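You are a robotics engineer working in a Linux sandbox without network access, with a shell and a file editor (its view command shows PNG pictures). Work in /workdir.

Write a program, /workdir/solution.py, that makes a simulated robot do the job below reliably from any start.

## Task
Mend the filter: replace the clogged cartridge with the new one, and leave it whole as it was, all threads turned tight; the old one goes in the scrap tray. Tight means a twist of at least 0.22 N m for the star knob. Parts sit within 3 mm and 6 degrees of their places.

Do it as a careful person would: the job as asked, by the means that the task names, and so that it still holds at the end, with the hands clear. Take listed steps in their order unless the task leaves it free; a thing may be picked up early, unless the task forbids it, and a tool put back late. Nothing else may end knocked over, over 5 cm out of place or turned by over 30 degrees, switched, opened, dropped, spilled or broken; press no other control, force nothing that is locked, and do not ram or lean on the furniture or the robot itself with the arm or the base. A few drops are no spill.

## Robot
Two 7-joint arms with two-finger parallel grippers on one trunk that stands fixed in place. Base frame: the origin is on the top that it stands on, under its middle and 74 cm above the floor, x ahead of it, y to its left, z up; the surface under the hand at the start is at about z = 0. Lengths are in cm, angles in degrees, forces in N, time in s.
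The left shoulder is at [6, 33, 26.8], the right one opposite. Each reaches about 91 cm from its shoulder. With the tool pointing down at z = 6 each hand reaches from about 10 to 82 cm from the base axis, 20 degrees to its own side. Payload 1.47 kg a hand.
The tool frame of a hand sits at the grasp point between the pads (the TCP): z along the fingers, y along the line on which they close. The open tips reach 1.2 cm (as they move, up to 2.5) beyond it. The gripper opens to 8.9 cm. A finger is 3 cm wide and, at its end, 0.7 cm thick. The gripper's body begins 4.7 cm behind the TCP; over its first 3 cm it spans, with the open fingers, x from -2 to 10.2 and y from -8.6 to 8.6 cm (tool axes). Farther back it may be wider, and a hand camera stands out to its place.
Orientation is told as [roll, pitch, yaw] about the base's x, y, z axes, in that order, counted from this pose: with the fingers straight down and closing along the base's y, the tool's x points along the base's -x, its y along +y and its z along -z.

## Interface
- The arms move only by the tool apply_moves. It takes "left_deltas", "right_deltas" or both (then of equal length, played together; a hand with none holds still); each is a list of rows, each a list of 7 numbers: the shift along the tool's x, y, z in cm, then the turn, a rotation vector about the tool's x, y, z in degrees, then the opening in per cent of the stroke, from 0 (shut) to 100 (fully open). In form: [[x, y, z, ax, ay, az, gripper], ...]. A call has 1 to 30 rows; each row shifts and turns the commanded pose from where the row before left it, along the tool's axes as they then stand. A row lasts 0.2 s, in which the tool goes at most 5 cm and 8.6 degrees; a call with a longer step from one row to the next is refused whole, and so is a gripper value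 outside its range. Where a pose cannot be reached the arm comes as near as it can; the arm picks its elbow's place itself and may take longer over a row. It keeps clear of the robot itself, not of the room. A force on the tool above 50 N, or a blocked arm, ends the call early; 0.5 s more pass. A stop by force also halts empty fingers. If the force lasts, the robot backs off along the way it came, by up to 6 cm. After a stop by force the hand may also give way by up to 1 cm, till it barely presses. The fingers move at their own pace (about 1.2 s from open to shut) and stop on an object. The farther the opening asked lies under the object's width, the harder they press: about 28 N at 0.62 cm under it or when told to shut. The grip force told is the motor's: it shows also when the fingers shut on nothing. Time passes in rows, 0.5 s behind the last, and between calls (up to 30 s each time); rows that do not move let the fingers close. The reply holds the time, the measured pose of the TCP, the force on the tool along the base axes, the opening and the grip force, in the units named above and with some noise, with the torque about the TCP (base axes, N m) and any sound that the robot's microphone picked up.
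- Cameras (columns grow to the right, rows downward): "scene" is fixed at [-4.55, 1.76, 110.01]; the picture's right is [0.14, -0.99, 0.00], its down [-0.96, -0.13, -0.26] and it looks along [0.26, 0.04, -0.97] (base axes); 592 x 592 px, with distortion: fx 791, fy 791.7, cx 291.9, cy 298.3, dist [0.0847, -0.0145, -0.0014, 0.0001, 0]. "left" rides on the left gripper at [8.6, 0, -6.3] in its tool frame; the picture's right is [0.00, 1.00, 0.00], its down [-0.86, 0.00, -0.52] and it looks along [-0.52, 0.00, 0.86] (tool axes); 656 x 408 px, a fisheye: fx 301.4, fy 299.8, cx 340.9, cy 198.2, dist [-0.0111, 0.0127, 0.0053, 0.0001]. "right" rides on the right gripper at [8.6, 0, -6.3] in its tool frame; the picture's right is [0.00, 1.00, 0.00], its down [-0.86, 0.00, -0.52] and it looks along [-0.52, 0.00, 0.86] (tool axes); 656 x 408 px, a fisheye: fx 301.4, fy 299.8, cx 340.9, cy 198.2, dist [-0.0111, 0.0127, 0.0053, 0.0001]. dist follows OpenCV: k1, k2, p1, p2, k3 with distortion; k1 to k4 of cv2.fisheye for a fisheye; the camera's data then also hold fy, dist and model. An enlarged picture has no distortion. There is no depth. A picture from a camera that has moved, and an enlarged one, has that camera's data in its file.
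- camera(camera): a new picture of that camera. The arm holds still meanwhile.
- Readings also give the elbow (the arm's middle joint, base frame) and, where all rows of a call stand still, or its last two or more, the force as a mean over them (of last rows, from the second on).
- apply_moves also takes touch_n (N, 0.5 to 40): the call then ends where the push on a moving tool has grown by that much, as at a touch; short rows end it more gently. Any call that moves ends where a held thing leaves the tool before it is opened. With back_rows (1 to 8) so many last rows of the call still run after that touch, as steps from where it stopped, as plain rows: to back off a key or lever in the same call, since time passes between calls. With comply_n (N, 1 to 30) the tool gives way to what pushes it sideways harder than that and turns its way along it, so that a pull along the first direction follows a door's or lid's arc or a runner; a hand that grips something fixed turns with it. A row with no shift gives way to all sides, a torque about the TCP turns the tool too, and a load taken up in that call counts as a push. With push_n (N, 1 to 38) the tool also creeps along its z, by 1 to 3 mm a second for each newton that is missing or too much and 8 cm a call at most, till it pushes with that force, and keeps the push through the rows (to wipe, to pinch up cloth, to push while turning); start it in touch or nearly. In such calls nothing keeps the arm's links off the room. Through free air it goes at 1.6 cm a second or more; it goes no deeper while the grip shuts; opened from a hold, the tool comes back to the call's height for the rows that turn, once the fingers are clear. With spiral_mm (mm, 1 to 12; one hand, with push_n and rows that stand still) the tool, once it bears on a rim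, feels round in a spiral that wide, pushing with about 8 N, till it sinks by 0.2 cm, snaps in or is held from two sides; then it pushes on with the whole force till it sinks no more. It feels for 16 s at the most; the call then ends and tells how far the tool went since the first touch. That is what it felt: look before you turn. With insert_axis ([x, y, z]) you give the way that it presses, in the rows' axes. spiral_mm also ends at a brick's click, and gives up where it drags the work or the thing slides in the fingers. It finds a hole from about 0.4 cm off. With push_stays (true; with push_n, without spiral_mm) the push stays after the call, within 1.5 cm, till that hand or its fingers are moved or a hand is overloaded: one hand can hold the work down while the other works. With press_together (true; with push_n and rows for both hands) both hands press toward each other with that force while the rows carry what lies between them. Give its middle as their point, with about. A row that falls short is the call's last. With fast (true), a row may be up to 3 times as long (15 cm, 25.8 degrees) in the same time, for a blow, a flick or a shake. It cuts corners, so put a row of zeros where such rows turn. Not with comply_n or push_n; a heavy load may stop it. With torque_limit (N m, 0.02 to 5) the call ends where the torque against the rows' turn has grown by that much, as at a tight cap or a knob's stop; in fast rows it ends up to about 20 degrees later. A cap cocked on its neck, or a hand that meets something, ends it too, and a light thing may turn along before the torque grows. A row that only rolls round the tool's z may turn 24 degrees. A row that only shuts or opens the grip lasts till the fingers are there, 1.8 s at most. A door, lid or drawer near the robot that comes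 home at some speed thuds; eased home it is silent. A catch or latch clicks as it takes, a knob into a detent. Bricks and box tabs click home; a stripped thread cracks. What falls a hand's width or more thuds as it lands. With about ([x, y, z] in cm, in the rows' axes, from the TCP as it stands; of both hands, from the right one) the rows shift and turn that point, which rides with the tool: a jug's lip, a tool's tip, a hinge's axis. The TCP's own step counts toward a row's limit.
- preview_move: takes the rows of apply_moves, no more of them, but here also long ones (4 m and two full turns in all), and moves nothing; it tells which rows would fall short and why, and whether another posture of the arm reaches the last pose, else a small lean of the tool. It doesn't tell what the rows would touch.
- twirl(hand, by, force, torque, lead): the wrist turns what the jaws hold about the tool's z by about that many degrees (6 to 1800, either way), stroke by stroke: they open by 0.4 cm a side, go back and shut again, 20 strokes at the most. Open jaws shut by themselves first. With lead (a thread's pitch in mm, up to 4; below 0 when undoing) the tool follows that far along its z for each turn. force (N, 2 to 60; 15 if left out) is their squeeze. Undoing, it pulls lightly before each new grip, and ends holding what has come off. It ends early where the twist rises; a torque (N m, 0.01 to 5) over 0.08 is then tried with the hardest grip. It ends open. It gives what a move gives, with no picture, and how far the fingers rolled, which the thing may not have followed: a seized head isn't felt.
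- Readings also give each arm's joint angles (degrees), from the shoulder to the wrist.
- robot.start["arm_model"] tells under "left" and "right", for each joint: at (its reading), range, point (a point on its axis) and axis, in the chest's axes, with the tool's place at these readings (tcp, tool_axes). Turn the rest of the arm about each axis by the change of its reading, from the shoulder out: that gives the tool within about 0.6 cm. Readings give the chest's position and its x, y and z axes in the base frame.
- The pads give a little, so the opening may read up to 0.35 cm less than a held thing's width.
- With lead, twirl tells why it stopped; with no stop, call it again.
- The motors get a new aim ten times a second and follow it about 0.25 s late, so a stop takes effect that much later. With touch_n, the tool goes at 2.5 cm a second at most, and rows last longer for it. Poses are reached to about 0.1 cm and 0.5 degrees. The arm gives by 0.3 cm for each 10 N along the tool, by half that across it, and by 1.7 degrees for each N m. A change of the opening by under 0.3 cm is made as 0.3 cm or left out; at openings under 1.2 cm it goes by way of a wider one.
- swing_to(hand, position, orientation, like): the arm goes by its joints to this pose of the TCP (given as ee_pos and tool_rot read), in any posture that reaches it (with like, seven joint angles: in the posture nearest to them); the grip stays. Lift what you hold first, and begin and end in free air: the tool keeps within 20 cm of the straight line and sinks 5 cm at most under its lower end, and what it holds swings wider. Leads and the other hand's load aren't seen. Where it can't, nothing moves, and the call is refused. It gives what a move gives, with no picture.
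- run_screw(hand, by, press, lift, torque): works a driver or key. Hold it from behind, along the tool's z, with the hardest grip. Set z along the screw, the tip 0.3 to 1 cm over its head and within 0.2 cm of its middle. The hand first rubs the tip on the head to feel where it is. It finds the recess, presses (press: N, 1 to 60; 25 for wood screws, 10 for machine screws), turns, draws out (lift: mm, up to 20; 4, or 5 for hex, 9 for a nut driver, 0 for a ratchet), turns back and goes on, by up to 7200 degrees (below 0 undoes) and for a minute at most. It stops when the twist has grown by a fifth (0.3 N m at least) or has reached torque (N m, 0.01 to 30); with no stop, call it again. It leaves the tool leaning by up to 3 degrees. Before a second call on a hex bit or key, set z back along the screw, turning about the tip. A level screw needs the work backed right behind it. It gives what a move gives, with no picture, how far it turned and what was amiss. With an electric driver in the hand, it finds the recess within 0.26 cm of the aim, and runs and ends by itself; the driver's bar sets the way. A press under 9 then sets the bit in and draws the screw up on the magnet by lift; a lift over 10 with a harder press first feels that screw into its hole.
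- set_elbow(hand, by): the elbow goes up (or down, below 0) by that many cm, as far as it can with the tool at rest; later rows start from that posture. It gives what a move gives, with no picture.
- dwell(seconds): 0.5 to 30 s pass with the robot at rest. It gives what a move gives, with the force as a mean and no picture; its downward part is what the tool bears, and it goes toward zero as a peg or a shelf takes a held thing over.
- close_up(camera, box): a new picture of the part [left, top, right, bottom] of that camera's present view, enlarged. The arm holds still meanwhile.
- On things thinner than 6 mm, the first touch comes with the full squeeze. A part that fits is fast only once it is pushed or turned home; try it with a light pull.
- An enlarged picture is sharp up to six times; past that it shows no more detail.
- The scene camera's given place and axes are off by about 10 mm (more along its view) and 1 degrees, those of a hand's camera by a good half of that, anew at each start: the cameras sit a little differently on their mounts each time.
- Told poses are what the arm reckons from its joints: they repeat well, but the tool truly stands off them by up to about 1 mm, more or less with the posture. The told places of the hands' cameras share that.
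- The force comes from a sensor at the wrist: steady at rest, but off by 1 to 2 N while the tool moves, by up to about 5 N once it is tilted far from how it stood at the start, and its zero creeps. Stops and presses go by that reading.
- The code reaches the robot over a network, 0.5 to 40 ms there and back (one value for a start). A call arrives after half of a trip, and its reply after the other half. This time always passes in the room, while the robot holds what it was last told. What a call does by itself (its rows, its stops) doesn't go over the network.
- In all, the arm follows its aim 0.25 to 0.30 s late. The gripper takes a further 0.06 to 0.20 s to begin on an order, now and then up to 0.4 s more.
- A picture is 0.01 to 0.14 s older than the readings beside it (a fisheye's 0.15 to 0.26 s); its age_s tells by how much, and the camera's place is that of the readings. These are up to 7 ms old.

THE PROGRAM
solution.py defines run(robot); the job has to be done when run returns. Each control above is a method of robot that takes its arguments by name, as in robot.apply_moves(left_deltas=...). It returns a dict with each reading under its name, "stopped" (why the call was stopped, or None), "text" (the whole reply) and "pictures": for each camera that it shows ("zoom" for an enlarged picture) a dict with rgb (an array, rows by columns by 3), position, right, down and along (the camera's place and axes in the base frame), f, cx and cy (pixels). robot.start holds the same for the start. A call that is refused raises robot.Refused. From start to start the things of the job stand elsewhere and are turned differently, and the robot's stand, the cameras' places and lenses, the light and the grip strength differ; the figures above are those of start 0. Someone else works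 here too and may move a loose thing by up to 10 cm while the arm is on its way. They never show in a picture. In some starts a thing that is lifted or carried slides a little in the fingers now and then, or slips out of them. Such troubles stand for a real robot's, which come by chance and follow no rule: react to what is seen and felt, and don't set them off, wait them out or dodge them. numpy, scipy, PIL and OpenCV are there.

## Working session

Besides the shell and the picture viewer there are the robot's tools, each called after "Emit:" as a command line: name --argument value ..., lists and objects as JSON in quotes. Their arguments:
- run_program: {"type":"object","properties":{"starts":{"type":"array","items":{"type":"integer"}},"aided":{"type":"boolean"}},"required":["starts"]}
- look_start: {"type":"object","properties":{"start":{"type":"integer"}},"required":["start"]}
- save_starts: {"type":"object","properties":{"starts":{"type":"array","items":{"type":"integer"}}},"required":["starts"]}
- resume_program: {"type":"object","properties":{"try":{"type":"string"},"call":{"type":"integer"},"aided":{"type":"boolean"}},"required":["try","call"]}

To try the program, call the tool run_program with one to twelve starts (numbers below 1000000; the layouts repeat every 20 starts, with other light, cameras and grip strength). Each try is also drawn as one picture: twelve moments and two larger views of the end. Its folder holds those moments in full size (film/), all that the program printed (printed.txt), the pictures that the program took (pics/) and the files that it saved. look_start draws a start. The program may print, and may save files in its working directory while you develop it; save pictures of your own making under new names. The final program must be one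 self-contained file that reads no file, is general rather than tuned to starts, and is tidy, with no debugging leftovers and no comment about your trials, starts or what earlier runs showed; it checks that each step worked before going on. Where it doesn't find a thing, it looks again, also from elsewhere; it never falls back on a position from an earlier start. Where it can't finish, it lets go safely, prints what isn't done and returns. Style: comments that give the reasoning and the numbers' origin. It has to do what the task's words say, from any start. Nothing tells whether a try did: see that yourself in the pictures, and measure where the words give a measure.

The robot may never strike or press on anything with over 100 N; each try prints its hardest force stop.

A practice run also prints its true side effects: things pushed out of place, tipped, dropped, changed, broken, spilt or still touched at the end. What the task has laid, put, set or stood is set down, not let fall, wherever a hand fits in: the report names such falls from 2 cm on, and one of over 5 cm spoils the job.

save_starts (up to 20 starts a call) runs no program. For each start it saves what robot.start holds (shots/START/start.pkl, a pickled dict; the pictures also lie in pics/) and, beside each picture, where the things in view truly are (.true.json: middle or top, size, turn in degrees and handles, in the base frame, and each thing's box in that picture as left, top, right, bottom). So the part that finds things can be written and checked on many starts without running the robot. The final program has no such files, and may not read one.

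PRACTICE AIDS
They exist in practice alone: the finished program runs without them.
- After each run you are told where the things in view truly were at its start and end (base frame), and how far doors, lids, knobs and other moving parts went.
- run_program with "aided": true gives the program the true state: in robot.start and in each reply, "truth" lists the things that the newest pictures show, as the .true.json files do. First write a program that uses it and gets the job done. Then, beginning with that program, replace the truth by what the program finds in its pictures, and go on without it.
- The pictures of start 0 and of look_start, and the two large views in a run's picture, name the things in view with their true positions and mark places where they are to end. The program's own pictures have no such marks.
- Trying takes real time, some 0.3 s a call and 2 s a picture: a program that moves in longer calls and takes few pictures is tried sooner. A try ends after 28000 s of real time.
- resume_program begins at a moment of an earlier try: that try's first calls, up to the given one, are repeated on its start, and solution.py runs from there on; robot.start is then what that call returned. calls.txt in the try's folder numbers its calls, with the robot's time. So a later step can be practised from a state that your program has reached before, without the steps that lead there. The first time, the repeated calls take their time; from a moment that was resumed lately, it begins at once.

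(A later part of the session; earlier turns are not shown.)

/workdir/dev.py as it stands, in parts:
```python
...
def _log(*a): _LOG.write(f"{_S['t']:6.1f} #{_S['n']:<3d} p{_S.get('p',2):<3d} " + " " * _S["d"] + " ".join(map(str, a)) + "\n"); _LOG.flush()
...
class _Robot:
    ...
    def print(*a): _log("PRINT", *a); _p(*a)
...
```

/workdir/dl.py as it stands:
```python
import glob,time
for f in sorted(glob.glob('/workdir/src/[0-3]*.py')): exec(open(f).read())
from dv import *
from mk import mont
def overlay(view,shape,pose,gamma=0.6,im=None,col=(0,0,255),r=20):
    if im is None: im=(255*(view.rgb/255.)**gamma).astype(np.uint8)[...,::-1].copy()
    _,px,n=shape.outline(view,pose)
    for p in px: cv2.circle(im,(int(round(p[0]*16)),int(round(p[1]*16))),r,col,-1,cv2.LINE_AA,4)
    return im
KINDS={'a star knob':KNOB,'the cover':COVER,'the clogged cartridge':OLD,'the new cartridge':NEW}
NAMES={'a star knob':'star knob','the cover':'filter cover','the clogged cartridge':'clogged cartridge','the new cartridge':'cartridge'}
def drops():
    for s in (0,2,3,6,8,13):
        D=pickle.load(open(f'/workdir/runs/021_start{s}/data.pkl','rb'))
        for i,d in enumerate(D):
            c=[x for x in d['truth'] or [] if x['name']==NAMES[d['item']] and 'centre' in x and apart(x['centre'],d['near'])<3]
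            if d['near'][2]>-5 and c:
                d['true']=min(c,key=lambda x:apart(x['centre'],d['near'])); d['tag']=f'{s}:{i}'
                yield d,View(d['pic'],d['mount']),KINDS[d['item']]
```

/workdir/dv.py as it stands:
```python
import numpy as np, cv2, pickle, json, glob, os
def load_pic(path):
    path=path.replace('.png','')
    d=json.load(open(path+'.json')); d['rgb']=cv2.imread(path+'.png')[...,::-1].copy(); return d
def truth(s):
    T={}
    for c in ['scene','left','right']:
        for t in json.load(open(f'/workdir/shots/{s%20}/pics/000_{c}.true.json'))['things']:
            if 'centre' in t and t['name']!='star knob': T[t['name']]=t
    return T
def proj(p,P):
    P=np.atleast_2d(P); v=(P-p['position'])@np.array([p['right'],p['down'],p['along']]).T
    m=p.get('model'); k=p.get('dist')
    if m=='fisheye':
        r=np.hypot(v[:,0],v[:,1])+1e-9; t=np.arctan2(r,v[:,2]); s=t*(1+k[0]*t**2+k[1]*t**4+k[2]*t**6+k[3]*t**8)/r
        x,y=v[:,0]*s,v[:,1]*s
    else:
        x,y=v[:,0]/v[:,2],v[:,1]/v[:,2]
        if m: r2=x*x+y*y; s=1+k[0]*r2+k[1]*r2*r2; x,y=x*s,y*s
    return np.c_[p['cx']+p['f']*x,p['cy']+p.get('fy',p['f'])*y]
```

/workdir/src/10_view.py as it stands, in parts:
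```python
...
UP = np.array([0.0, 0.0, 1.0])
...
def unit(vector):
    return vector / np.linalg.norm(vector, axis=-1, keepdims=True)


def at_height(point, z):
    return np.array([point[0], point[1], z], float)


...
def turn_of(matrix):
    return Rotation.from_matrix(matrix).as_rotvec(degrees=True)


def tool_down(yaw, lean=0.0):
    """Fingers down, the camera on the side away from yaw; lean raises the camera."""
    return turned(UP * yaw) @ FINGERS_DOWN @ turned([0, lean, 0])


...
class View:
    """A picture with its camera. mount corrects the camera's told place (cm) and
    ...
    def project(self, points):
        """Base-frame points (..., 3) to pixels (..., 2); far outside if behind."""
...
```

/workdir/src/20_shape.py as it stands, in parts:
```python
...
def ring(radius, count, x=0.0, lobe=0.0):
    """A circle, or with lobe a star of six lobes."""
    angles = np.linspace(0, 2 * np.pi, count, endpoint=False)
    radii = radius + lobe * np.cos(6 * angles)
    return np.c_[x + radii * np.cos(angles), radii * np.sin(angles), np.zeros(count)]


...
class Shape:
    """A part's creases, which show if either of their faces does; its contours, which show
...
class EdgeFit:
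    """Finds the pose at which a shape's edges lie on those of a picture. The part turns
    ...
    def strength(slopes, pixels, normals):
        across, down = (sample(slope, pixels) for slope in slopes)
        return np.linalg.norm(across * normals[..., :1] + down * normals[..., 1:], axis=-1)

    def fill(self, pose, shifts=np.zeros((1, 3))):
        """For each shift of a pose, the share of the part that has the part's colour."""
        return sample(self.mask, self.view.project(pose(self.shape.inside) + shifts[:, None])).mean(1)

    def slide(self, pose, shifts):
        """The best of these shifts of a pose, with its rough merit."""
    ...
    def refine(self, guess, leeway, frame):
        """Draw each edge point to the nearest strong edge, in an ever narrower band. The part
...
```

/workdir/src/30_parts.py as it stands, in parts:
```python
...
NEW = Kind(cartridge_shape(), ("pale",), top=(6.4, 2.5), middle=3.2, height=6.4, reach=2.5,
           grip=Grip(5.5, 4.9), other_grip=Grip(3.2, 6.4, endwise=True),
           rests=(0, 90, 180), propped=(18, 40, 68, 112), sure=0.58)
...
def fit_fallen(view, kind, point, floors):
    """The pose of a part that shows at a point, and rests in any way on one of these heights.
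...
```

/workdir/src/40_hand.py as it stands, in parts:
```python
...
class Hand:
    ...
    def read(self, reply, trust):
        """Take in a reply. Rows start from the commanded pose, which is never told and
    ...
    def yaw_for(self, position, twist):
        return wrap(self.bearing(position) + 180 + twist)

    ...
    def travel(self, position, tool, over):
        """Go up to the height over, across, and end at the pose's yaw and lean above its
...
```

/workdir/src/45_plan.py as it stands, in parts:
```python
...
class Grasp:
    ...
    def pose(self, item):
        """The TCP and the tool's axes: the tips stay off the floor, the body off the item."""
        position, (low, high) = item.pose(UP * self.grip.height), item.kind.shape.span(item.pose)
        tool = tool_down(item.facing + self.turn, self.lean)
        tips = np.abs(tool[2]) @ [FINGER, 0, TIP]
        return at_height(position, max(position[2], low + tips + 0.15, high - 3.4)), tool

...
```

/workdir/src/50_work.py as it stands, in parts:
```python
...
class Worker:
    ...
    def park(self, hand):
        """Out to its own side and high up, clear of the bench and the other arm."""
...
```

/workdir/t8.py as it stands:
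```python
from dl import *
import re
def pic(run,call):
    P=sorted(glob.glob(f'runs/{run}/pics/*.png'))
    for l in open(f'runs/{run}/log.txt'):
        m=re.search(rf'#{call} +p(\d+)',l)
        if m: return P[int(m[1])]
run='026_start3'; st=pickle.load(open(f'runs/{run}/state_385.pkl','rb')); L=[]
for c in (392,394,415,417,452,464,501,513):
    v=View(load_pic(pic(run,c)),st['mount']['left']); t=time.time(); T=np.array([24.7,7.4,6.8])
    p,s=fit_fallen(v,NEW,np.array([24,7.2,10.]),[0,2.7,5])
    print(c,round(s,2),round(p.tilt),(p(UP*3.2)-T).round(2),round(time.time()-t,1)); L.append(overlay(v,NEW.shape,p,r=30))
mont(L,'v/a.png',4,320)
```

```bash
cd /workdir && ./ev 027; ./lg 027_start18 200 | awk '/fit_part/{f=1} f' | head -70
```

```text
== 027_start1 1496.2 #512 p98  END cpu 35.610071857
1182.0 #422 p83  well_held() -> False 
1210.0 #443 p88  fit_load -> False 
== 027_start11 1498.7 #488 p88  END cpu 36.623233868
1159.3 #407 p75  close_on(first, G(left h2.8 turn 180 lean 0)) -> False 
1172.1 #414 p76  search(first, [30.95, 41.91, 2.0])
== 027_start18  815.1 #289 p54  END cpu 21.68490701
 809.9 #287 p54  !! pick Trouble the new cartridge cannot be gripped
 809.9 #287 p54  PRINT Stopped: the new cartridge cannot be gripped. Not done: seat the new cartridge; put the cover on; screw the second knob on; scr
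== 027_start2 1665.2 #580 p102 END cpu 40.40435682
1011.7 #387 p72  well_held() -> False 
1045.4 #413 p77  fit_load -> False 
1082.4 #438 p81  well_held() -> False 
1112.9 #461 p86  fit_load -> False 
== 027_start3 1437.7 #457 p84  END cpu 31.680724818
== 027_start5 1464.8 #479 p85  END cpu 31.533354018
 795.0 #265 p54  fit_part(new, 3.00, 6.50)
 795.0 #265 p54  pick(new, [23.97, -7.96, 0.0])
 795.0 #265 p54  choose_grasp(new, [23.97, -7.96, 0.0], ()) -> G(right h5.5 turn 260 lean 0) 
 799.9 #267 p54  swing([16.68, 23.11, 23.0], tool(-100)) [17.7, 15.67, 23.05] gap 7.28
 799.9 #267 p54  choose_grasp(new, [23.97, -7.96, 0.0], (G(right h5.5 turn 260 lean 0))) -> G(right h5.5 turn 300 lean 0) 
 800.8 #269 p54  swing([16.68, 23.11, 23.04], tool(-60)) [17.69, 15.64, 23.06] gap 7.28
 800.8 #269 p54  choose_grasp(new, [23.97, -7.96, 0.0], (G(right h5.5 turn 260 lean 0), G(right h5.5 turn 300 lean 0))) -> G(right h5.5 turn 340 lean 0) 
 801.7 #271 p54  swing([16.68, 23.11, 23.02], tool(-20)) [17.69, 15.64, 23.06] gap 7.28
 801.7 #271 p54  choose_grasp(new, [23.97, -7.96, 0.0], (G(right h5.5 turn 260 lean 0), G(right h5.5 turn 300 lean 0), G(right h5.5 turn 340 lean 0))) -> G(right h5.5 turn 20 lean 0) 
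 802.6 #273 p54  swing([16.68, 23.11, 23.02], tool(20)) [17.69, 15.64, 23.06] gap 7.28
 802.6 #273 p54  choose_grasp(new, [23.97, -7.96, 0.0], (G(right h5.5 turn 260 lean 0), G(right h5.5 turn 300 lean 0), G(right h5.5 turn 340 lean 0), G(right h5.5 turn 20 lean 0))) -> G(right h5.5 tur
 803.5 #275 p54  swing([16.68, 23.11, 23.02], tool(60)) [17.69, 15.64, 23.06] gap 7.28
 803.5 #275 p54  choose_grasp(new, [23.97, -7.96, 0.0], (G(right h5.5 turn 260 lean 0), G(right h5.5 turn 300 lean 0), G(right h5.5 turn 340 lean 0), G(right h5.5 turn 20 lean 0))) -> G(right h5.5 tur
 804.8 #277 p54  swing([16.68, 23.11, 23.02], tool(-160)) [17.57, 16.57, 22.99] gap 7.28
 804.8 #277 p54  choose_grasp(new, [23.97, -7.96, 0.0], (G(right h5.5 turn 260 lean 0), G(right h5.5 turn 300 lean 0), G(right h5.5 turn 340 lean 0), G(right h5.5 turn 20 lean 0))) -> G(right h5.5 tur
 805.7 #279 p54  swing([16.68, 23.11, 23.0], tool(160)) [17.61, 16.59, 22.99] gap 7.28
 805.7 #279 p54  choose_grasp(new, [23.97, -7.96, 0.0], (G(right h5.5 turn 260 lean 0), G(right h5.5 turn 300 lean 0), G(right h5.5 turn 340 lean 0), G(right h5.5 turn 20 lean 0))) -> G(right h5.5 tur
 806.6 #281 p54  swing([16.68, 23.11, 23.0], tool(120)) [17.61, 16.59, 22.99] gap 7.28
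 806.6 #281 p54  choose_grasp(new, [23.97, -7.96, 0.0], (G(right h5.5 turn 260 lean 0), G(right h5.5 turn 300 lean 0), G(right h5.5 turn 340 lean 0), G(right h5.5 turn 20 lean 0))) -> G(right h5.5 tur
 808.3 #284 p54  swing([16.68, 23.11, 26.0], tool(-100)) [17.61, 16.59, 22.99] gap 7.28
 808.3 #284 p54  choose_grasp(new, [23.97, -7.96, 0.0], (G(right h5.5 turn 260 lean 0), G(right h5.5 turn 300 lean 0), G(right h5.5 turn 340 lean 0), G(right h5.5 turn 20 lean 0))) -> G(right h5.5 tur
 809.9 #287 p54  swing([16.68, 23.11, 26.0], tool(-60)) [17.61, 16.59, 22.99] gap 7.28
 809.9 #287 p54  !! pick Trouble the new cartridge cannot be gripped
 809.9 #287 p54  !! fit_part Trouble the new cartridge cannot be gripped
 809.9 #287 p54  PRINT Stopped: the new cartridge cannot be gripped. Not done: seat the new cartridge; put the cover on; screw the second knob on; screw the first knob on; turn both knobs tight.
 809.9 #287 p54  park(right)
 815.1 #289 p54  swing([14.29, -63.91, 38.0], tool(105)) [14.27, -63.89, 38.04] gap 7.28
 815.1 #289 p54  END cpu 21.68490701
```

```bash
cd /workdir && sed -n 262,272p runs/027_start18/calls.txt | cut -c1-330; cat mkres.py; grep -n "def choose_hand\|def pick\|NEAREST\|def relay\|def hand_for" old/src1/*.py | head -20
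```

```text
262 792.4 s close_up
263 794.0 s apply_moves
264 795.0 s dwell
265 795.0 s camera
266 799.9 s apply_moves
267 800.8 s apply_moves
268 801.7 s apply_moves
269 802.6 s apply_moves
270 803.5 s apply_moves
271 804.8 s apply_moves
272 805.7 s apply_moves
"""mkres.py RUN CALL body.py -> solution.py for a resume: rebuilds the Mender's state."""
import sys,glob,re,base64,pickle,zlib,os
for f in sorted(glob.glob('/workdir/src/*.py')): exec(open(f).read())
from dv import *
run_,call,body=sys.argv[1],int(sys.argv[2]),sys.argv[3]
S=[f for f in glob.glob(f'runs/{run_}/state_*.pkl') if int(f.split('_')[-1][:-4])<=call]
if S: st=pickle.load(open(max(S,key=lambda f:int(f.split('_')[-1][:-4])),'rb'))
else:
    L=open(f'runs/{run_}/log.txt').read().split('\n'); st={'mount':{},'bodies':{},'items':[None]*5,'hand':None}
    pics=sorted(glob.glob(f'runs/{run_}/pics/*.png')); b=Bench()
    for l in L:
        m=re.search(r'p(\d+) +calibrate -> None P\[(.*?)\] tilt 0.0 spin (\S+) \[(.*)\]',l)
        if m:
            side=[p for p in pics[int(m[1]):] if 'zoom' not in p][0].split('_')[-1][:-4]
            st['mount'][side]=np.array(m[4].split(),float); st['bodies'][side]=(eval(m[2]),turned(UP*float(m[3])))
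        m=re.search(r'spot_tray.*True (\[.*\])',l)
        if m: st['tray']=np.array(eval(m[1]))
    for p in [p for p in pics[4:40] if 'zoom' not in p][:9]: b.survey(View(load_pic(p),st['mount'][p.split('_')[-1][:-4]]))
    st['bare'],st['red']=b.bare,b.red
blob=base64.b64encode(zlib.compress(pickle.dumps(st))).decode()
src=''.join(open(f).read() for f in sorted(glob.glob('src/*.py')))+open('dev.py').read()
src+=f'''
import base64,zlib
def _run(robot):
    st=_pk.loads(zlib.decompress(base64.b64decode("{blob}")))
    _S["n"]={call}
    lens=_pk.loads(zlib.decompress(base64.b64decode(_LENS)))
    robot.start=dict(robot.start); robot.start["pictures"]={{s:lens[s][0] for s in lens}}
    if "arm_model" not in robot.start: robot.start["arm_model"]=_pk.loads(zlib.decompress(base64.b64decode(_ARM)))
    robot.start["pictures"]["scene"]={{"position":[_S["n"]]}}; m=Mender(robot); H={{h.side:h for h in m.hands}}
    for s,h in H.items():
        h.lens,h.lens_tool=lens[s]
        h.lens["rgb"]=np.zeros((408,656,3),np.uint8)
        if s in st["mount"]: h.mount=st["mount"][s]
        if s in st["bodies"]: m.body=m.bodies[h]=Pose(*st["bodies"][s])
    m.bench.bare,m.bench.red,m.tray=st["bare"],st["red"],st["tray"]
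    for it,p in zip(m.items,st["items"]): it.pose=p and Pose(*p)
    m.hand=H.get(st["hand"])
    body(m,H,robot)
'''
lens={}
s0=pickle.load(open(f'shots/{int(run_.split("start")[1])%20}/start.pkl','rb'))
if 'lens' in st: lens=st['lens']
else:
    class R: start=s0
    for s in('left','right'):
        h=Hand(R,s); lens[s]=({k:v for k,v in h.lens.items() if k!='rgb'},h.lens_tool)
src+='_ARM="'+base64.b64encode(zlib.compress(pickle.dumps(st.get('arm',s0['arm_model'])))).decode()+'"\n'
src+='_LENS="'+base64.b64encode(zlib.compress(pickle.dumps(lens))).decode()+'"\n'+open(body).read()
open('solution.py','w').write(src)
old/src1/00_head.py:12:NEAREST, FARTHEST = 18.5, 68.0
old/src1/40_hand.py:79:        return np.minimum(radius - NEAREST, FARTHEST - radius)
old/src1/40_hand.py:133:        nearest = min(apart(start, self.shoulder), apart(end, self.shoulder), NEAREST + 6)
old/src1/50_job.py:153:    def pick(self, item, hand=None, yaw=None):
```

View /workdir/runs/027_start18/film.png

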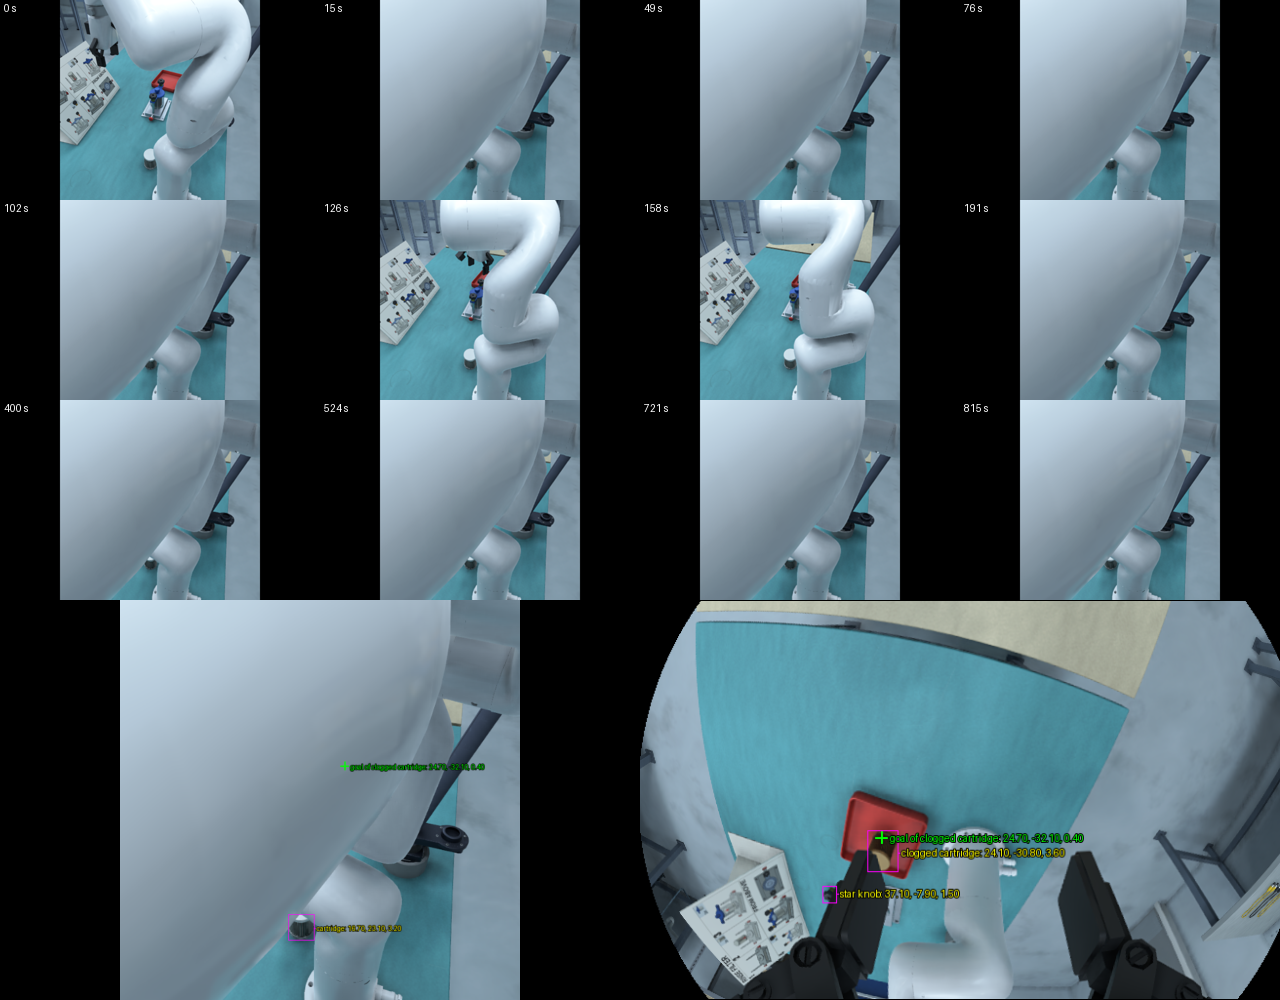

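```bash
cd /workdir && ./lg 027_start11 200 | grep -E "choose_grasp\(new" ; ./lg 027_start5 200 | grep -E "choose_grasp\(new"; python - <<'E'
import pickle,glob,json,numpy as np
for s in range(20):
    T=json.load(open(glob.glob(f'shots/{s}/pics/*scene.true.json')[0]))
    T=T if isinstance(T,list) else T.get('things',T)
    c=[t for t in T if t['name']=='cartridge']
    if c:
        p=np.array(c[0]['middle'][:2]); print(s,p,round(min(np.linalg.norm(p-[6,33]),np.linalg.norm(p-[6,-33])),1),end=' | ')
E
cat > e8.py <<'E'
def body(m,H,robot):
    R,L=H['right'],H['left']
    def pv(h,ways):
        rows=[];p,t=h.aim,h.aim_tool
        for q,u in ways:
            rows.append([*((q-p)@t).tolist(),*turn_of(t.T@u).tolist(),80]);p,t=q,u
        r=robot.preview_move(**{h.side+'_deltas':rows})
        return r['text']
    c=np.array([16.7,23.1,0])
    _log(pv(R,[(at_height(c,23),tool_down(-100)),(at_height(c,5.5),tool_down(-100))]))
    _log(pv(R,[(at_height(c,23),tool_down(-40,25)),(at_height(c,5.5),tool_down(-40,25))]))
    m.park(R)
    p=np.array([25,15,30.]);L.travel(p,tool_down(L.yaw_for(p,0)),34)
    _log(L.joints)
    for tw,lean in((0,0),(0,-15),(0,-25),(90,0),(-90,0),(160,15),(-160,25)):
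        t=tool_down(L.yaw_for(c,tw),lean)
        _log(tw,lean,pv(L,[(at_height(c,23),t),(at_height(c,13),t),(at_height(c,5.5),t)]))
E
python mkres.py 027_start18 265 e8.py
```

```text
 772.1 #273 p54  choose_grasp(new, [29.06, 6.82, 0.0], ()) -> G(right h5.5 turn 260 lean 0) 
 775.9 #275 p54  choose_grasp(new, [29.06, 6.82, 0.0], (G(right h5.5 turn 260 lean 0))) -> G(left h5.5 turn 200 lean 0) 
 789.9 #278 p57  choose_grasp(new, [29.04, 2.03, 0.0], ()) -> G(right h5.5 turn 260 lean 0) Traceback (most recent call last):
  File "<stdin>", line 7, in <module>
KeyError: 'middle'
```

Emit:
resume_program --try "027_start18" --call 265 --aided true

```text
start 18: the program ran to its end; ended at 808 s after 13 calls; force stops 0; side effects: none; picture: runs/028_start18/film.png
truly, at the start (base frame, cm): cartridge middle [16.7, 23.1, 3.2], turned -67.0 degrees; filter cover middle [24.0, -8.0, 7.7], turned -90.0 degrees; star knob middle [24.0, -1.8, 12.0], turned -90.0 degrees; star knob middle [24.0, -14.2, 12.0], turned -90.0 degrees; clogged cartridge middle [24.0, -8.0, 6.2], turned -90.0 degrees; scrap tray top [24.7, -32.1, 0.4], turned -97.0 degrees; leaflet middle [58.8, 3.4, 13.3], turned -88.0 degrees; scrap tray middle [24.7, -32.1, 1.5], turned -97.0 degrees
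truly, at the end (base frame, cm): cartridge middle [16.7, 23.1, 3.2], turned -67.0 degrees; filter cover middle [30.1, 17.1, 5.3], turned -116.0 degrees; star knob middle [37.1, -7.9, 1.5], turned 160.0 degrees; star knob middle [36.0, 4.1, 1.5], turned -130.0 degrees; clogged cartridge middle [24.1, -30.8, 3.6], turned -141.0 degrees; scrap tray top [24.7, -32.1, 0.4], turned -97.0 degrees; leaflet middle [58.8, 3.4, 13.3], turned -88.0 degrees
```

```bash
cd /workdir && cut -c1-600 runs/028_start18/log.txt; python - <<'E'
import pickle,glob,json,numpy as np
T=json.load(open(glob.glob(f'shots/0/pics/*scene.true.json')[0])); print(str(T)[:500])
E
```

```text
   0.0 #266 p2   right hand would fall short: row 1, 2 (row 1: the arm would meet the other arm; short by 6.7 cm and 8.0 degrees; no clear posture reaches the last pose from here; it does with the tool turned by [3.0, 15.0, 0.0] degrees about the base axes)
   0.0 #267 p2   right hand would fall short: row 1, 2 (row 1: the arm would meet the other arm; short by 8.7 cm and 21.0 degrees; another posture of the arm reaches the last pose)
   0.0 #267 p2   park(right)
 800.1 #269 p2    swing([14.29, -63.91, 38.0], tool(105)) -> None [14.3, -63.94, 38.01] gap 7.28 rolled 
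 807.5 #271 p2   elbow [19.2, -44.6, 15.2, 133.8, 10.7, 89.9, -13.1]
 807.5 #271 p2   [ 19.2 -44.6  15.2 133.8  10.7  89.9 -13.1]
 807.5 #272 p2   0 0 left hand would fall short: row 3 (row 3: joint 2, 4 at its end (1 is at the shoulder); short by 3.6 cm and 0.0 degrees; another posture of the arm reaches the last pose)
 807.5 #273 p2   0 -15 every row is in reach
 807.5 #274 p2   0 -25 every row is in reach
 807.5 #275 p2   90 0 left hand would fall short: row 2, 3 (row 2: the arm would meet the robot's body; short by 9.7 cm and 0.0 degrees; no clear posture reaches the last pose from here; it does with the tool turned by [10.0, 11.0, 0.0] degrees about the base axes)
 807.5 #276 p2   -90 0 left hand would fall short: row 1, 2, 3 (row 1: the arm would meet the robot's body; short by 0.5 cm and 3.0 degrees; no clear posture reaches the last pose from here; it does with the tool turned by [-1.0, 15.0, 0.0] degrees about the base axes)
 807.5 #277 p2   160 15 left hand would fall short: row 3 (row 3: the arm would meet the robot's body; short by 5.0 cm and 0.0 degrees; no clear posture reaches the last pose from here; it does with the tool turned by [-7.0, 13.0, 4.0] degrees about the base axes)
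 807.5 #278 p2   -160 25 every row is in reach
 807.5 #278 p2   END cpu 1.044906044
{'time_s': 0.0, 'things': [{'name': 'cartridge', 'centre': [34.2, 32.8, 3.2], 'size': [5.0, 5.0, 6.4], 'yaw': 28.0, 'tilt': 0, 'foot_top_z': [0.0, 6.4], 'box': [97, 180, 142, 229]}, {'name': 'filter cover', 'centre': [29.0, 12.0, 7.7], 'size': [14.8, 7.4, 10.5], 'yaw': -90.0, 'tilt': 0, 'foot_top_z': [2.4, 12.9], 'box': [199, 213, 310, 281]}, {'name': 'star knob', 'centre': [29.0, 18.2, 12.0], 'size': [3.4, 3.4, 3.0], 'yaw': -90.0, 'tilt': 0, 'foot_top_z': [10.5, 13.5], 'box': [192, 213, 221, 24
```

```bash
cd /workdir && ./lg 027_start2 190 | awk '$1>985 && $1<1150' | grep -E "check_load|well_held|close_on|fit_load|choose" | cut -c8-; echo; ./lg 027_start1 190 | awk '$1>1150 && $1<1190' | grep -E "check_load|well_held|close_on|fit_load|choose| fs " | cut -c8-; echo;  ./lg 027_start11 190 | awk '$1>1140 && $1<1200' | cut -c8-
```

```text
#379 p70  close_on(second, G(right h2.8 turn 160 lean 0)) -> True 
#379 p70  fit_load(1, 11.20, 14.00)
#383 p71  check_load() -> True held P[0.24, -0.14, 2.81] tilt 179.8 spin -49 lean 0.2 gap 3.33
#387 p72  check_load() -> True held P[0.25, -0.12, 2.83] tilt 179.9 spin -49 lean 0.1 gap 3.33
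#387 p72  well_held() -> False 
#396 p74  check_load() -> True held P[0.22, -0.14, 2.81] tilt 179.8 spin -49 lean 0.2 gap 3.28
#401 p75  check_load() -> True held P[0.18, -0.17, 2.81] tilt 179.7 spin -49 lean 0.3 gap 3.28
#408 p76  check_load() -> True held P[0.22, -0.17, 2.81] tilt 179.8 spin -49 lean 0.2 gap 3.28
#413 p77  fit_load -> False 
#413 p77  choose_grasp(second, [29.04, -2.96, 0.0], ()) -> G(right h2.8 turn 240 lean 0) 
#430 p79  close_on(second, G(right h2.8 turn 240 lean 0)) -> True 
#430 p79  fit_load(1, 11.20, 14.00)
#434 p80  check_load() -> True held P[0.2, -0.12, 2.71] tilt 179.7 spin -57 lean -0.2 gap 3.35
#438 p81  check_load() -> True held P[0.24, -0.14, 2.75] tilt 179.7 spin -57 lean -0.3 gap 3.35
#438 p81  well_held() -> False 
#447 p83  check_load() -> True held P[0.14, -0.14, 2.74] tilt 179.9 spin -57 lean -0.1 gap 3.35
#452 p84  check_load() -> True held P[0.15, -0.13, 2.75] tilt 179.8 spin -57 lean -0.2 gap 3.35
#456 p85  check_load() -> True held P[0.17, -0.15, 2.74] tilt 179.8 spin -58 lean -0.2 gap 3.35
#461 p86  fit_load -> False 
#461 p86  choose_grasp(second, [29.04, -2.96, 0.0], ()) -> G(right h2.8 turn 240 lean 0) 
#482 p88  close_on(second, G(right h2.8 turn 240 lean 0)) -> True 
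#482 p88  fit_load(1, 11.20, 14.00)
#486 p89  check_load() -> True held P[0.15, -0.12, 2.82] tilt 179.8 spin -67 lean 0.1 gap 3.35

#414 p81  close_on(first, G(right h2.8 turn 140 lean 0)) -> True 
#414 p81  fit_load(-1, 11.20, 14.00)
#418 p82  check_load() -> True held P[0.19, -0.07, 2.76] tilt 179.2 spin -121 lean -0.7 gap 3.36
#422 p83  check_load() -> True held P[0.2, -0.09, 2.83] tilt 179.2 spin -121 lean -0.7 gap 3.36
#422 p83  well_held() -> False 
#429 p85  check_load() -> True held P[0.18, -0.08, 2.8] tilt 179.2 spin -121 lean -0.7 gap 3.36

#397 p73  fd(10.30, 0.50) -> False [30.99, 41.82, 10.28] gap 5.75
#399 p74  fit_standing(rise=0.00) -> (P[30.95, 41.91, 0.0] spin -121, 0.88) 
#404 p74  fd(2.80, 0.50) -> False [30.94, 41.89, 2.8] gap 5.75
#406 p75  fit_standing(rise=0.00) -> (P[31.39, 41.18, 0.0] spin -108, 0.25) 
#407 p75  close_on(first, G(left h2.8 turn 180 lean 0)) -> False 
#407 p75  choose_grasp(first, [29.06, 6.82, 0.0], (G(left h2.8 turn 180 lean 0))) -> G(left h2.8 turn 220 lean 0) 
#412 p75  fd(10.30, 0.50) -> False [30.91, 41.86, 10.23] gap 5.75
#414 p76  fit_standing(rise=0.00) -> (P[32.13, 42.97, 0.0] spin -116, 0.14) 
#414 p76  search(first, [30.95, 41.91, 2.0])
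#420 p78  fit_fallen([23.0, 44.4, 3.0], (0)) -> (P[22.58, 44.38, 0.12] tilt 1.2 spin -1, 0.89) TRUE star k off [0.05, 0.07, 0.12] tilt 0
#420 p78  choose_grasp(first, [29.06, 6.82, 0.0], (G(left h2.8 turn 180 lean 0), G(left h2.8 turn 220 lean 0))) -> G(left h2.8 turn 260 lean 0) 
#424 p78  fd(10.42, 0.50) -> False [22.5, 44.31, 10.46] gap 5.75
#426 p79  fl (P[22.51, 44.45, 0.08] tilt 0.9 spin 179, 0.93) TRUE star k off [-0.01, 0.13, 0.08] tilt 0
#426 p79  fit_standing(rise=0.00) -> (P[22.47, 44.37, 0.0] spin 179, 0.92) 
```

```bash
cd /workdir && for s in 1 2 3 5 11; do echo "== $s"; ./lg 027_start$s 190 | grep -E "calibrate ->" | cut -c18-; ./lg 027_start$s 190 | awk '/fit_part/{f=1} f' | grep -E "fit_load\(|lower ->|sank|check_load" | awk '/fit_load\(/{printf "\n%s ",$4 $5; n=0} /check_load/{if(n++==0) printf "%s%s%s ", $8,$9,$10} /lower ->/{printf "L%s ", $6} /sank/{printf "SPIRAL "}'; echo; done
```

```text
== 1

fit_load(0,3.00, P[-0.05,-0.11,5.57] L1.18 
fit_load(0,2.40, P[-0.15,0.06,10.9] L-0.10 
fit_load(1,11.20, P[0.14,-0.05,2.78] L0.08 
fit_load(-1,11.20, P[0.19,-0.07,2.76] L0.02 
fit_load(-1,11.20, P[0.07,-0.08,2.78] L0.06 
== 2

fit_load(0,3.00, P[0.04,-0.09,5.42] L1.14 
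fit_load(0,2.40, P[0.15,0.0,10.85] L1.21 
fit_load(1,11.20, P[0.24,-0.14,2.81] L0.04 
fit_load(1,11.20, P[0.2,-0.12,2.71] L0.06 
fit_load(1,11.20, P[0.15,-0.12,2.82] L0.04 
fit_load(-1,11.20, P[-0.07,-0.01,2.8] L0.06 
== 3

fit_load(0,3.00, P[0.02,-0.07,5.4] L1.17 
fit_load(0,2.40, P[-0.14,-0.05,10.83] L1.48 SPIRAL 
fit_load(1,11.20, P[0.11,-0.05,2.69] L0.07 
fit_load(-1,11.20, P[0.07,-0.04,2.74] L0.08 
== 5

fit_load(0,3.00, P[-0.05,0.1,5.48] L0.01 
fit_load(0,2.40, P[0.0,0.07,10.86] L-0.13 
fit_load(1,11.20, P[0.17,0.03,2.77] L0.04 
fit_load(-1,11.20, P[0.01,0.03,2.78] L0.09 
== 11

fit_load(0,3.00, P[0.06,0.07,5.41] L0.13 
fit_load(0,2.40, P[-0.18,0.0,10.91] L1.51 SPIRAL 
fit_load(1,11.20, P[0.05,0.06,2.77] L0.08 
fit_load(-1,11.20, P[0.1,0.05,2.77] L0.07 
```

```bash
cd /workdir && for f in runs/0[01]*/log.txt runs/02[0-3]*/log.txt; do if grep -q -i "slip\|left the" $f && ! grep -q INJECT $f; then echo "== $f"; grep -i -B2 -m1 "Slipped\|has left\|slipped out" $f | cut -c1-220; fi; done 2>/dev/null | head -70; ls runs | wc -l
```

```text
== runs/013_start17/log.txt
 664.4 #163  check_load() -> True held P[0.13, -0.1, 3.69] tilt 0.5 spin -119.3 lean 0.3 gap 3.4
 671.5 #165   STOP apply_moves stopped in row 29 (right hand): the held thing left the tool; the commanded pose is now the measured one
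 671.5 #165  !! feel_down Slipped 
== runs/014_start2/log.txt
== runs/014_start4/log.txt
 394.6 #117 p27   STOP apply_moves stopped in row 27 (left hand): the held thing left the tool; the commanded pose is now the measured one
 394.6 #117 p27   SOUND heard: thud
 394.6 #117 p27  !! set_aside Slipped 
== runs/014_start7/log.txt
 634.6 #164 p35   feel_down(6.05, 0.50) -> False [46.09, -9.11, 6.05] gap 3.27 rolled 
 634.6 #164 p35   stand([46.0, -9.0, 0.0], 133.62)
 635.6 #165 p35    !! check_load Slipped 
== runs/014_start9/log.txt
 855.8 #325 p62    fit_load(0, 2.40, 10.90)
 857.2 #326 p62     STOP apply_moves stopped in row 5 (left hand): the held thing left the tool; the commanded pose is now the measured one
 857.2 #326 p62    !! fit_load Slipped 
== runs/018_start0/log.txt
68
```

```bash
cd /workdir && for r in 013_start17 014_start4 014_start7 014_start9; do echo "== $r"; grep -B9 -m1 "Slipped" runs/$r/log.txt | cut -c1-150; done | cut -c1-140; ls runs | cut -c1-3 | uniq -c | tr '\n' ' '
```

```text
== 013_start17
 448.1 #147  feel_down(14.25, 0.50) -> False [23.94, -9.16, 14.15] gap 4.96 rolled 
 522.1 #152  twirl(-1800, torque=0.80) ->  [23.97, -9.26, 14.64] gap 5.08 rolled -890.0
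 586.1 #153  twirl(-1800, torque=0.80) ->  [23.99, -9.2, 14.94] gap 5.08 rolled -720.0
 648.8 #154  twirl(-1800, torque=0.80) -> it has come off its thread and is still held [23.97, -9.29, 15.66] gap 3.4 rolled -720.0
 648.8 #154 set_aside()
 661.3 #158  swing([25.02, 14.99, 23.0], tool(-112)) -> None [25.04, 15.02, 23.08] gap 3.4 rolled 
 664.4 #163   fit_held() -> (P[24.97, 15.13, 19.36] tilt 1.2 spin -172.4, 0.80) 
 664.4 #163  check_load() -> True held P[0.13, -0.1, 3.69] tilt 0.5 spin -119.3 lean 0.3 gap 3.4
 671.5 #165   STOP apply_moves stopped in row 29 (right hand): the held thing left the tool; the commanded pose is now the measured one
 671.5 #165  !! feel_down Slipped 
== 014_start4
 193.8 #102 p26   elbow [32.2, -23.1, 15.7, 138.5, 6.9, 63.9, -46.3]
 198.4 #107 p27   fit_standing(dark, P[29.03, 5.85, 10.5] tilt 0.0 spin 0.0, 0.30, 1) -> (P[29.01, 5.81, 10.56] tilt 0.0 spin 30.1, 0.89) 
 202.3 #108 p27   feel_down(13.36, 0.50) -> False [29.06, 5.91, 13.29] gap 5.0 rolled 
 276.4 #113 p27   twirl(-1800, torque=0.80) ->  [29.02, 5.78, 13.74] gap 5.04 rolled -960.0
 340.4 #114 p27   twirl(-1800, torque=0.80) ->  [29.04, 5.77, 14.01] gap 5.04 rolled -720.0
 387.1 #115 p27   twirl(-1800, torque=0.80) -> it has come off its thread and is still held [29.05, 5.74, 14.68] gap 3.37 rolled -540.0
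 387.1 #115 p27  set_aside()
 394.6 #117 p27   STOP apply_moves stopped in row 27 (left hand): the held thing left the tool; the commanded pose is now the measured one
 394.6 #117 p27   SOUND heard: thud
 394.6 #117 p27  !! set_aside Slipped 
== 014_start7
 499.9 #150 p33   twirl(-1800, torque=0.80) ->  [28.98, 5.83, 13.79] gap 5.05 rolled -960.0
 562.4 #151 p33   twirl(-1800, torque=0.80) ->  [28.93, 5.82, 14.16] gap 5.05 rolled -720.0
 609.8 #152 p33   twirl(-1800, torque=0.80) -> it has come off its thread and is still held [28.93, 5.82, 14.83] gap 3.35 rolled -540.0
 609.8 #152 p33  set_aside()
 622.4 #156 p33   elbow [40.3, 21.9, 7.6, 88.2, -3.1, 70.5, 2.1]
 625.4 #161 p35    fit_held() -> (P[45.97, -8.95, 19.92] tilt 0.8 spin 133.6, 0.89) 
 625.4 #161 p35   check_load() -> True held P[-0.05, -0.04, 3.05] tilt 0.5 spin -179.9 lean 0.4 gap 3.35
 634.6 #164 p35   feel_down(6.05, 0.50) -> False [46.09, -9.11, 6.05] gap 3.27 rolled 
 634.6 #164 p35   stand([46.0, -9.0, 0.0], 133.62)
 635.6 #165 p35    !! check_load Slipped 
== 014_start9
 827.0 #305 p60  put_cover_on()
 827.0 #305 p60   pick(cover)
 838.8 #310 p60    feel_down(18.30, 0.50) -> False [36.92, 47.94, 18.33] gap 4.88 rolled 
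 839.8 #312 p61    fit_standing(blue, P[37.0, 47.97, 0.0] tilt 0.0 spin -154.4, 1.20, 0.00) -> (P[36.99, 47.96, 0.0] tilt 0.0 spin -154.4, 0
 847.6 #317 p61    feel_down(10.80, 0.50) -> False [36.9, 47.96, 10.76] gap 4.88 rolled 
 848.6 #319 p62    fit_standing(blue, P[36.99, 47.96, 0.0] tilt 0.0 spin -154.4, 0.60, 0.00) -> (P[36.98, 48.0, 0.0] tilt 0.0 spin -154.4, 0
 855.8 #325 p62   fit_part(cover, 2.40, 10.90)
 855.8 #325 p62    fit_load(0, 2.40, 10.90)
 857.2 #326 p62     STOP apply_moves stopped in row 5 (left hand): the held thing left the tool; the commanded pose is now the measured one
 857.2 #326 p62    !! fit_load Slipped 
      1 002       1 003       1 004       1 005       1 006       1 007       1 008       1 009       1 010       6 011      10 012       4 013      12 014       1 015       1 016       1 017       1 018       1 019       1 020       6 021       1 022       2 023       1 024       1 025       3 026       6 027       1 028 
```

```bash
cd /workdir && python t8.py
```

```text
392 0.57 106 [-0.83 -0.44  1.8 ] 3.1
394 0.63 87 [0.12 2.57 0.45] 2.9
415 0.6 107 [1.17 1.71 1.49] 3.2
417 0.7 17 [ 0.23  0.32 -0.24] 3.4
452 0.83 2 [ 0.6   0.82 -0.75] 3.4
464 0.61 108 [-0.61  0.01  1.41] 3.1
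501 0.75 19 [-0.22  0.16 -0.35] 3.2
513 0.64 85 [ 0.24  0.8  -0.37] 3.0
```

View /workdir/v/a.png

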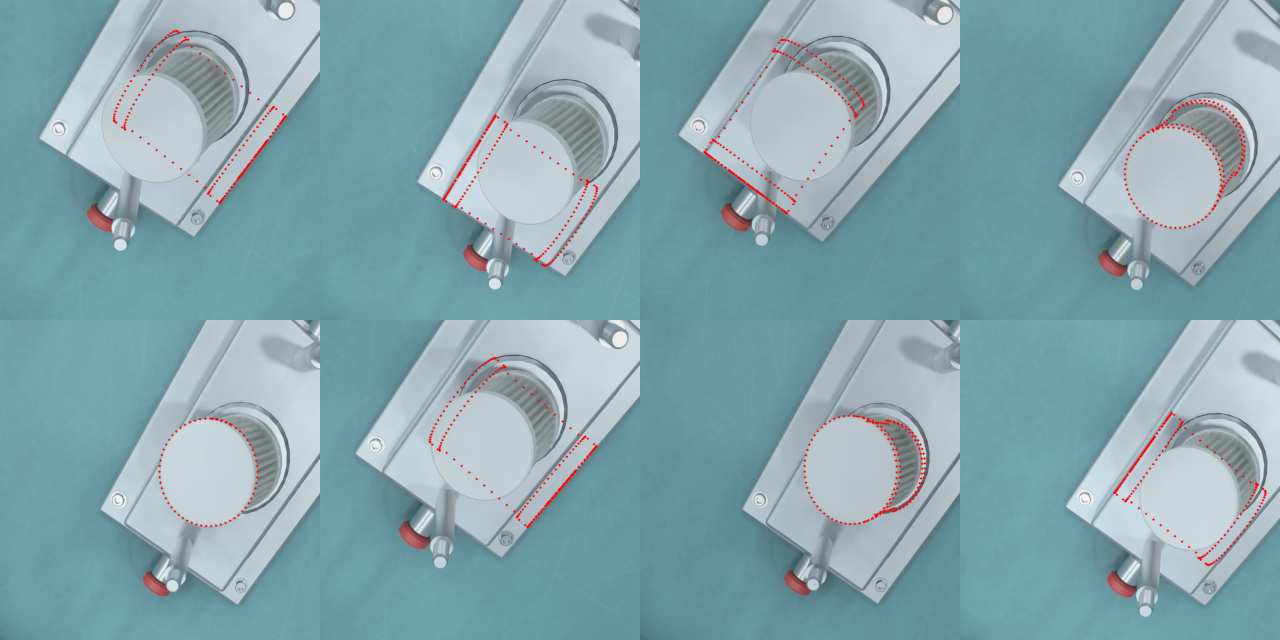

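```bash
cd /workdir && cat t4.py && cat > t9.py <<'E'
exec(open('t8.py').read().split('for c in')[0])
def best(self, groups, shifts, leeway, frame=np.eye(3)):
    out=[]
    for guesses in groups:
        tries = sorted((self.slide(guess, shifts) for guess in guesses), key=lambda one: -one[0])
        fits=[self.refine(p,leeway,frame) for _,p in tries[:3]]
        f=max(fits,key=lambda fit:(fit[1] - 0.9 * self.kind.sure).sum() + 80 * self.fill(fit[0]))
        out.append(f"{guesses[0].tilt:.0f}:m{tries[0][0]:.0f} t{f[0].tilt:.0f} s{f[1].mean():.2f} n{len(f[1])} f{self.fill(f[0])[0]:.2f}")
    print(' | '.join(out)); return f[0],0
EdgeFit.best=best
for c in (392,394,415,464,513):
    v=View(load_pic(pic(run,c)),st['mount']['left'])
    fit_fallen(v,NEW,np.array([24,7.2,10.]),[0,2.7,5])
    print('  with true point'); fit_fallen(v,NEW,np.array([24.7,7.4,6.8]),[0,2.7,5])
E
python t9.py
```

```text
from dl import *
import sys,dl
L=[]; rng=np.random.default_rng(0)
for d,v,k in drops():
    if d['kind'] not in sys.argv[1] or (len(sys.argv)>2 and sys.argv[2] not in d['item']): continue
    t=time.time(); c=np.array(d['true']['centre'])
    reach=3.4 if k is COVER else 1.2
    p,sc=fit_fallen(v,k,(c if k is not COVER else c)+np.r_[rng.uniform(-.6,.6,2),0],[0])
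    mid=p(UP*k.height/2)
    if abs(p.tilt-d['true']['tilt'])>6 or apart(mid,c)>0.6 or sc<k.sure+0.08: print(d['tag'],d['item'][4:14],'score %.2f fill %.2f'%(sc,0),'tilt %.0f/%d'%(p.tilt,d['true']['tilt']),'err',(mid-c).round(2),'low %.2f'%k.shape.span(p)[0],'t %.1f'%(time.time()-t))
    im=cv2.resize(overlay(v,k.shape,p,r=36),(330,330),interpolation=cv2.INTER_AREA); cv2.putText(im,d['tag']+' %.2f'%sc,(4,16),0,0.6,(0,255,255),1); L.append(im)
mont(L[:36],'v/a.png',6)
0:m42 t1 s0.50 n154 f0.92 | 90:m47 t87 s0.46 n144 f0.96 | 180:m33 t179 s0.40 n187 f0.88 | 18:m42 t19 s0.58 n166 f0.75 | 40:m40 t37 s0.40 n162 f0.96 | 68:m42 t70 s0.52 n172 f0.82 | 112:m46 t106 s0.57 n211 f1.00
  with true point
0:m42 t1 s0.48 n155 f0.89 | 90:m45 t90 s0.57 n208 f1.00 | 180:m34 t178 s0.41 n182 f0.67 | 18:m42 t23 s0.37 n123 f1.00 | 40:m39 t36 s0.35 n161 f1.00 | 68:m44 t70 s0.53 n172 f0.75 | 112:m50 t106 s0.56 n211 f0.95
0:m43 t1 s0.50 n155 f0.92 | 90:m49 t87 s0.63 n208 f1.00 | 180:m34 t179 s0.48 n188 f0.66 | 18:m43 t16 s0.66 n86 f1.00 | 40:m40 t37 s0.39 n160 f0.96 | 68:m42 t70 s0.52 n175 f1.00 | 112:m45 t110 s0.56 n208 f0.92
  with true point
0:m41 t1 s0.46 n154 f0.92 | 90:m45 t90 s0.57 n211 f1.00 | 180:m33 t180 s0.38 n191 f0.92 | 18:m42 t19 s0.57 n164 f0.80 | 40:m39 t36 s0.37 n164 f1.00 | 68:m43 t70 s0.51 n172 f0.82 | 112:m50 t110 s0.57 n211 f0.88
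0:m46 t1 s0.54 n152 f1.00 | 90:m40 t90 s0.44 n208 f0.84 | 180:m35 t179 s0.46 n189 f0.96 | 18:m46 t17 s0.66 n164 f0.92 | 40:m40 t40 s0.43 n163 f0.96 | 68:m44 t73 s0.50 n172 f1.00 | 112:m45 t107 s0.60 n211 f1.00
  with true point
0:m42 t2 s0.52 n154 f0.95 | 90:m39 t86 s0.63 n211 f1.00 | 180:m37 t178 s0.43 n194 f1.00 | 18:m46 t17 s0.60 n163 f0.93 | 40:m38 t40 s0.37 n161 f0.96 | 68:m41 t73 s0.48 n175 f1.00 | 112:m44 t107 s0.60 n208 f1.00
0:m38 t3 s0.54 n159 f1.00 | 90:m38 t87 s0.55 n211 f0.89 | 180:m35 t175 s0.40 n177 f0.75 | 18:m48 t17 s0.61 n163 f0.83 | 40:m42 t40 s0.40 n163 f0.96 | 68:m44 t72 s0.53 n172 f1.00 | 112:m50 t108 s0.61 n211 f1.00
  with true point
0:m42 t2 s0.53 n154 f1.00 | 90:m42 t85 s0.66 n208 f0.88 | 180:m33 t177 s0.44 n192 f0.96 | 18:m48 t18 s0.58 n163 f0.86 | 40:m43 t39 s0.37 n162 f1.00 | 68:m44 t72 s0.52 n175 f1.00 | 112:m49 t108 s0.57 n208 f0.94
0:m40 t2 s0.56 n156 f0.92 | 90:m42 t85 s0.64 n208 f1.00 | 180:m33 t178 s0.46 n195 f0.92 | 18:m50 t18 s0.70 n161 f0.83 | 40:m43 t40 s0.43 n161 f0.96 | 68:m46 t72 s0.58 n163 f0.91 | 112:m48 t108 s0.58 n181 f1.00
  with true point
0:m42 t2 s0.54 n159 f0.93 | 90:m41 t85 s0.63 n208 f0.99 | 180:m32 t178 s0.43 n195 f0.93 | 18:m46 t18 s0.67 n162 f0.83 | 40:m40 t40 s0.44 n163 f1.00 | 68:m41 t71 s0.49 n175 f1.00 | 112:m47 t108 s0.56 n195 f1.00
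```

```bash
cd /workdir && cat > t9.py <<'E'
exec(open('t8.py').read().split('for c in')[0])
import sys
_o=Shape.outline
def outline(self,view,pose):
    p,px,n=_o(self,view,pose)
    if len(p)<20: return p,px,n
    size=np.ptp(px,axis=0).max()/40
    near=np.linalg.norm(px[:,None]-px[None],axis=-1)<size
    keep=[];free=np.ones(len(p),bool)
    for i in range(len(p)):
        if free[i]: keep.append(i); free&=~near[i]
    return p[keep],px[keep],n[keep]
if 'thin' in sys.argv: Shape.outline=outline
def clutter(self,pose):
    a=np.linspace(0,2*np.pi,36,endpoint=False)
    W=np.array([(2.3*np.cos(t),2.3*np.sin(t),z) for t in a for z in np.linspace(1.3,5.1,12)])
    sight=(self.view.position-pose.foot)@pose.axes
    W=W[(unit(W*[1,1,0])*unit(sight-W)).sum(1)>0.4]
    out=[]
    if len(W):
        px=self.view.project(pose(W)); t=unit(self.view.project(pose(W+UP*0.01))-px)
        out+=list(self.strength(self.fine,px[None],t[None])[0])
    if unit(sight-UP*6.4)[2]>0.2:
        D=np.concatenate([ring(r,30) for r in (0.5,1,1.5,2)])+UP*6.4; px=self.view.project(pose(D))
        for t in ([1,0.],[0,1.]): out+=list(self.strength(self.fine,px[None],np.array([[t]]))[0])
    return np.tanh(np.array(out)/2.5).mean()
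def best(self, groups, shifts, leeway, frame=np.eye(3)):
    out=[]
    for guesses in groups:
        tries = sorted((self.slide(guess, shifts) for guess in guesses), key=lambda one: -one[0])
        fits=[self.refine(p,leeway,frame) for _,p in tries[:3]]
        f=max(fits,key=lambda fit:(fit[1] - 0.9 * self.kind.sure).sum() + 80 * self.fill(fit[0]))
        out.append(f"t{f[0].tilt:.0f} s{f[1].mean():.2f} n{len(f[1])} c{clutter(self,f[0]):.2f}")
    print(' | '.join(out)); return f[0],0
EdgeFit.best=best
for c in (392,394,415,464,513):
    v=View(load_pic(pic(run,c)),st['mount']['left'])
    fit_fallen(v,NEW,np.array([24,7.2,10.]),[0,2.7,5])
E
python t9.py thin
```

```text
t2 s0.47 n93 c0.05 | t89 s0.50 n118 c0.08 | t179 s0.35 n131 cnan | t29 s0.63 n90 c0.03 | t38 s0.39 n129 c0.04 | t71 s0.38 n98 c0.07 | t108 s0.38 n113 c0.33
t1 s0.49 n85 c0.05 | t88 s0.43 n99 c0.11 | t178 s0.35 n126 cnan | t29 s0.62 n93 c0.03 | t40 s0.38 n128 c0.04 | t75 s0.37 n97 c0.08 | t113 s0.43 n136 c0.28
t0 s0.54 n84 c0.03 | t88 s0.36 n111 c0.31 | t179 s0.44 n123 cnan | t17 s0.70 n126 c0.03 | t40 s0.47 n126 c0.04 | t70 s0.44 n117 c0.29 | t107 s0.48 n94 c0.07
t2 s0.54 n88 c0.03 | t88 s0.56 n116 c0.21 | t178 s0.43 n136 cnan | t21 s0.58 n81 c0.03 | t37 s0.38 n129 c0.06 | t73 s0.53 n100 c0.22 | t109 s0.39 n101 c0.23
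t2 s0.58 n105 c0.03 | t89 s0.49 n118 c0.10 | t178 s0.46 n140 cnan | t19 s0.77 n60 c0.03 | t40 s0.37 n121 c0.07 | t76 s0.59 n96 c0.25 | t111 s0.49 n108 c0.20/workdir/t9.py:26: RuntimeWarning: Mean of empty slice.
  return np.tanh(np.array(out)/2.5).mean()
numpy/_core/_methods.py:144: RuntimeWarning: invalid value encountered in scalar divide
  ret = ret.dtype.type(ret / rcount)
```

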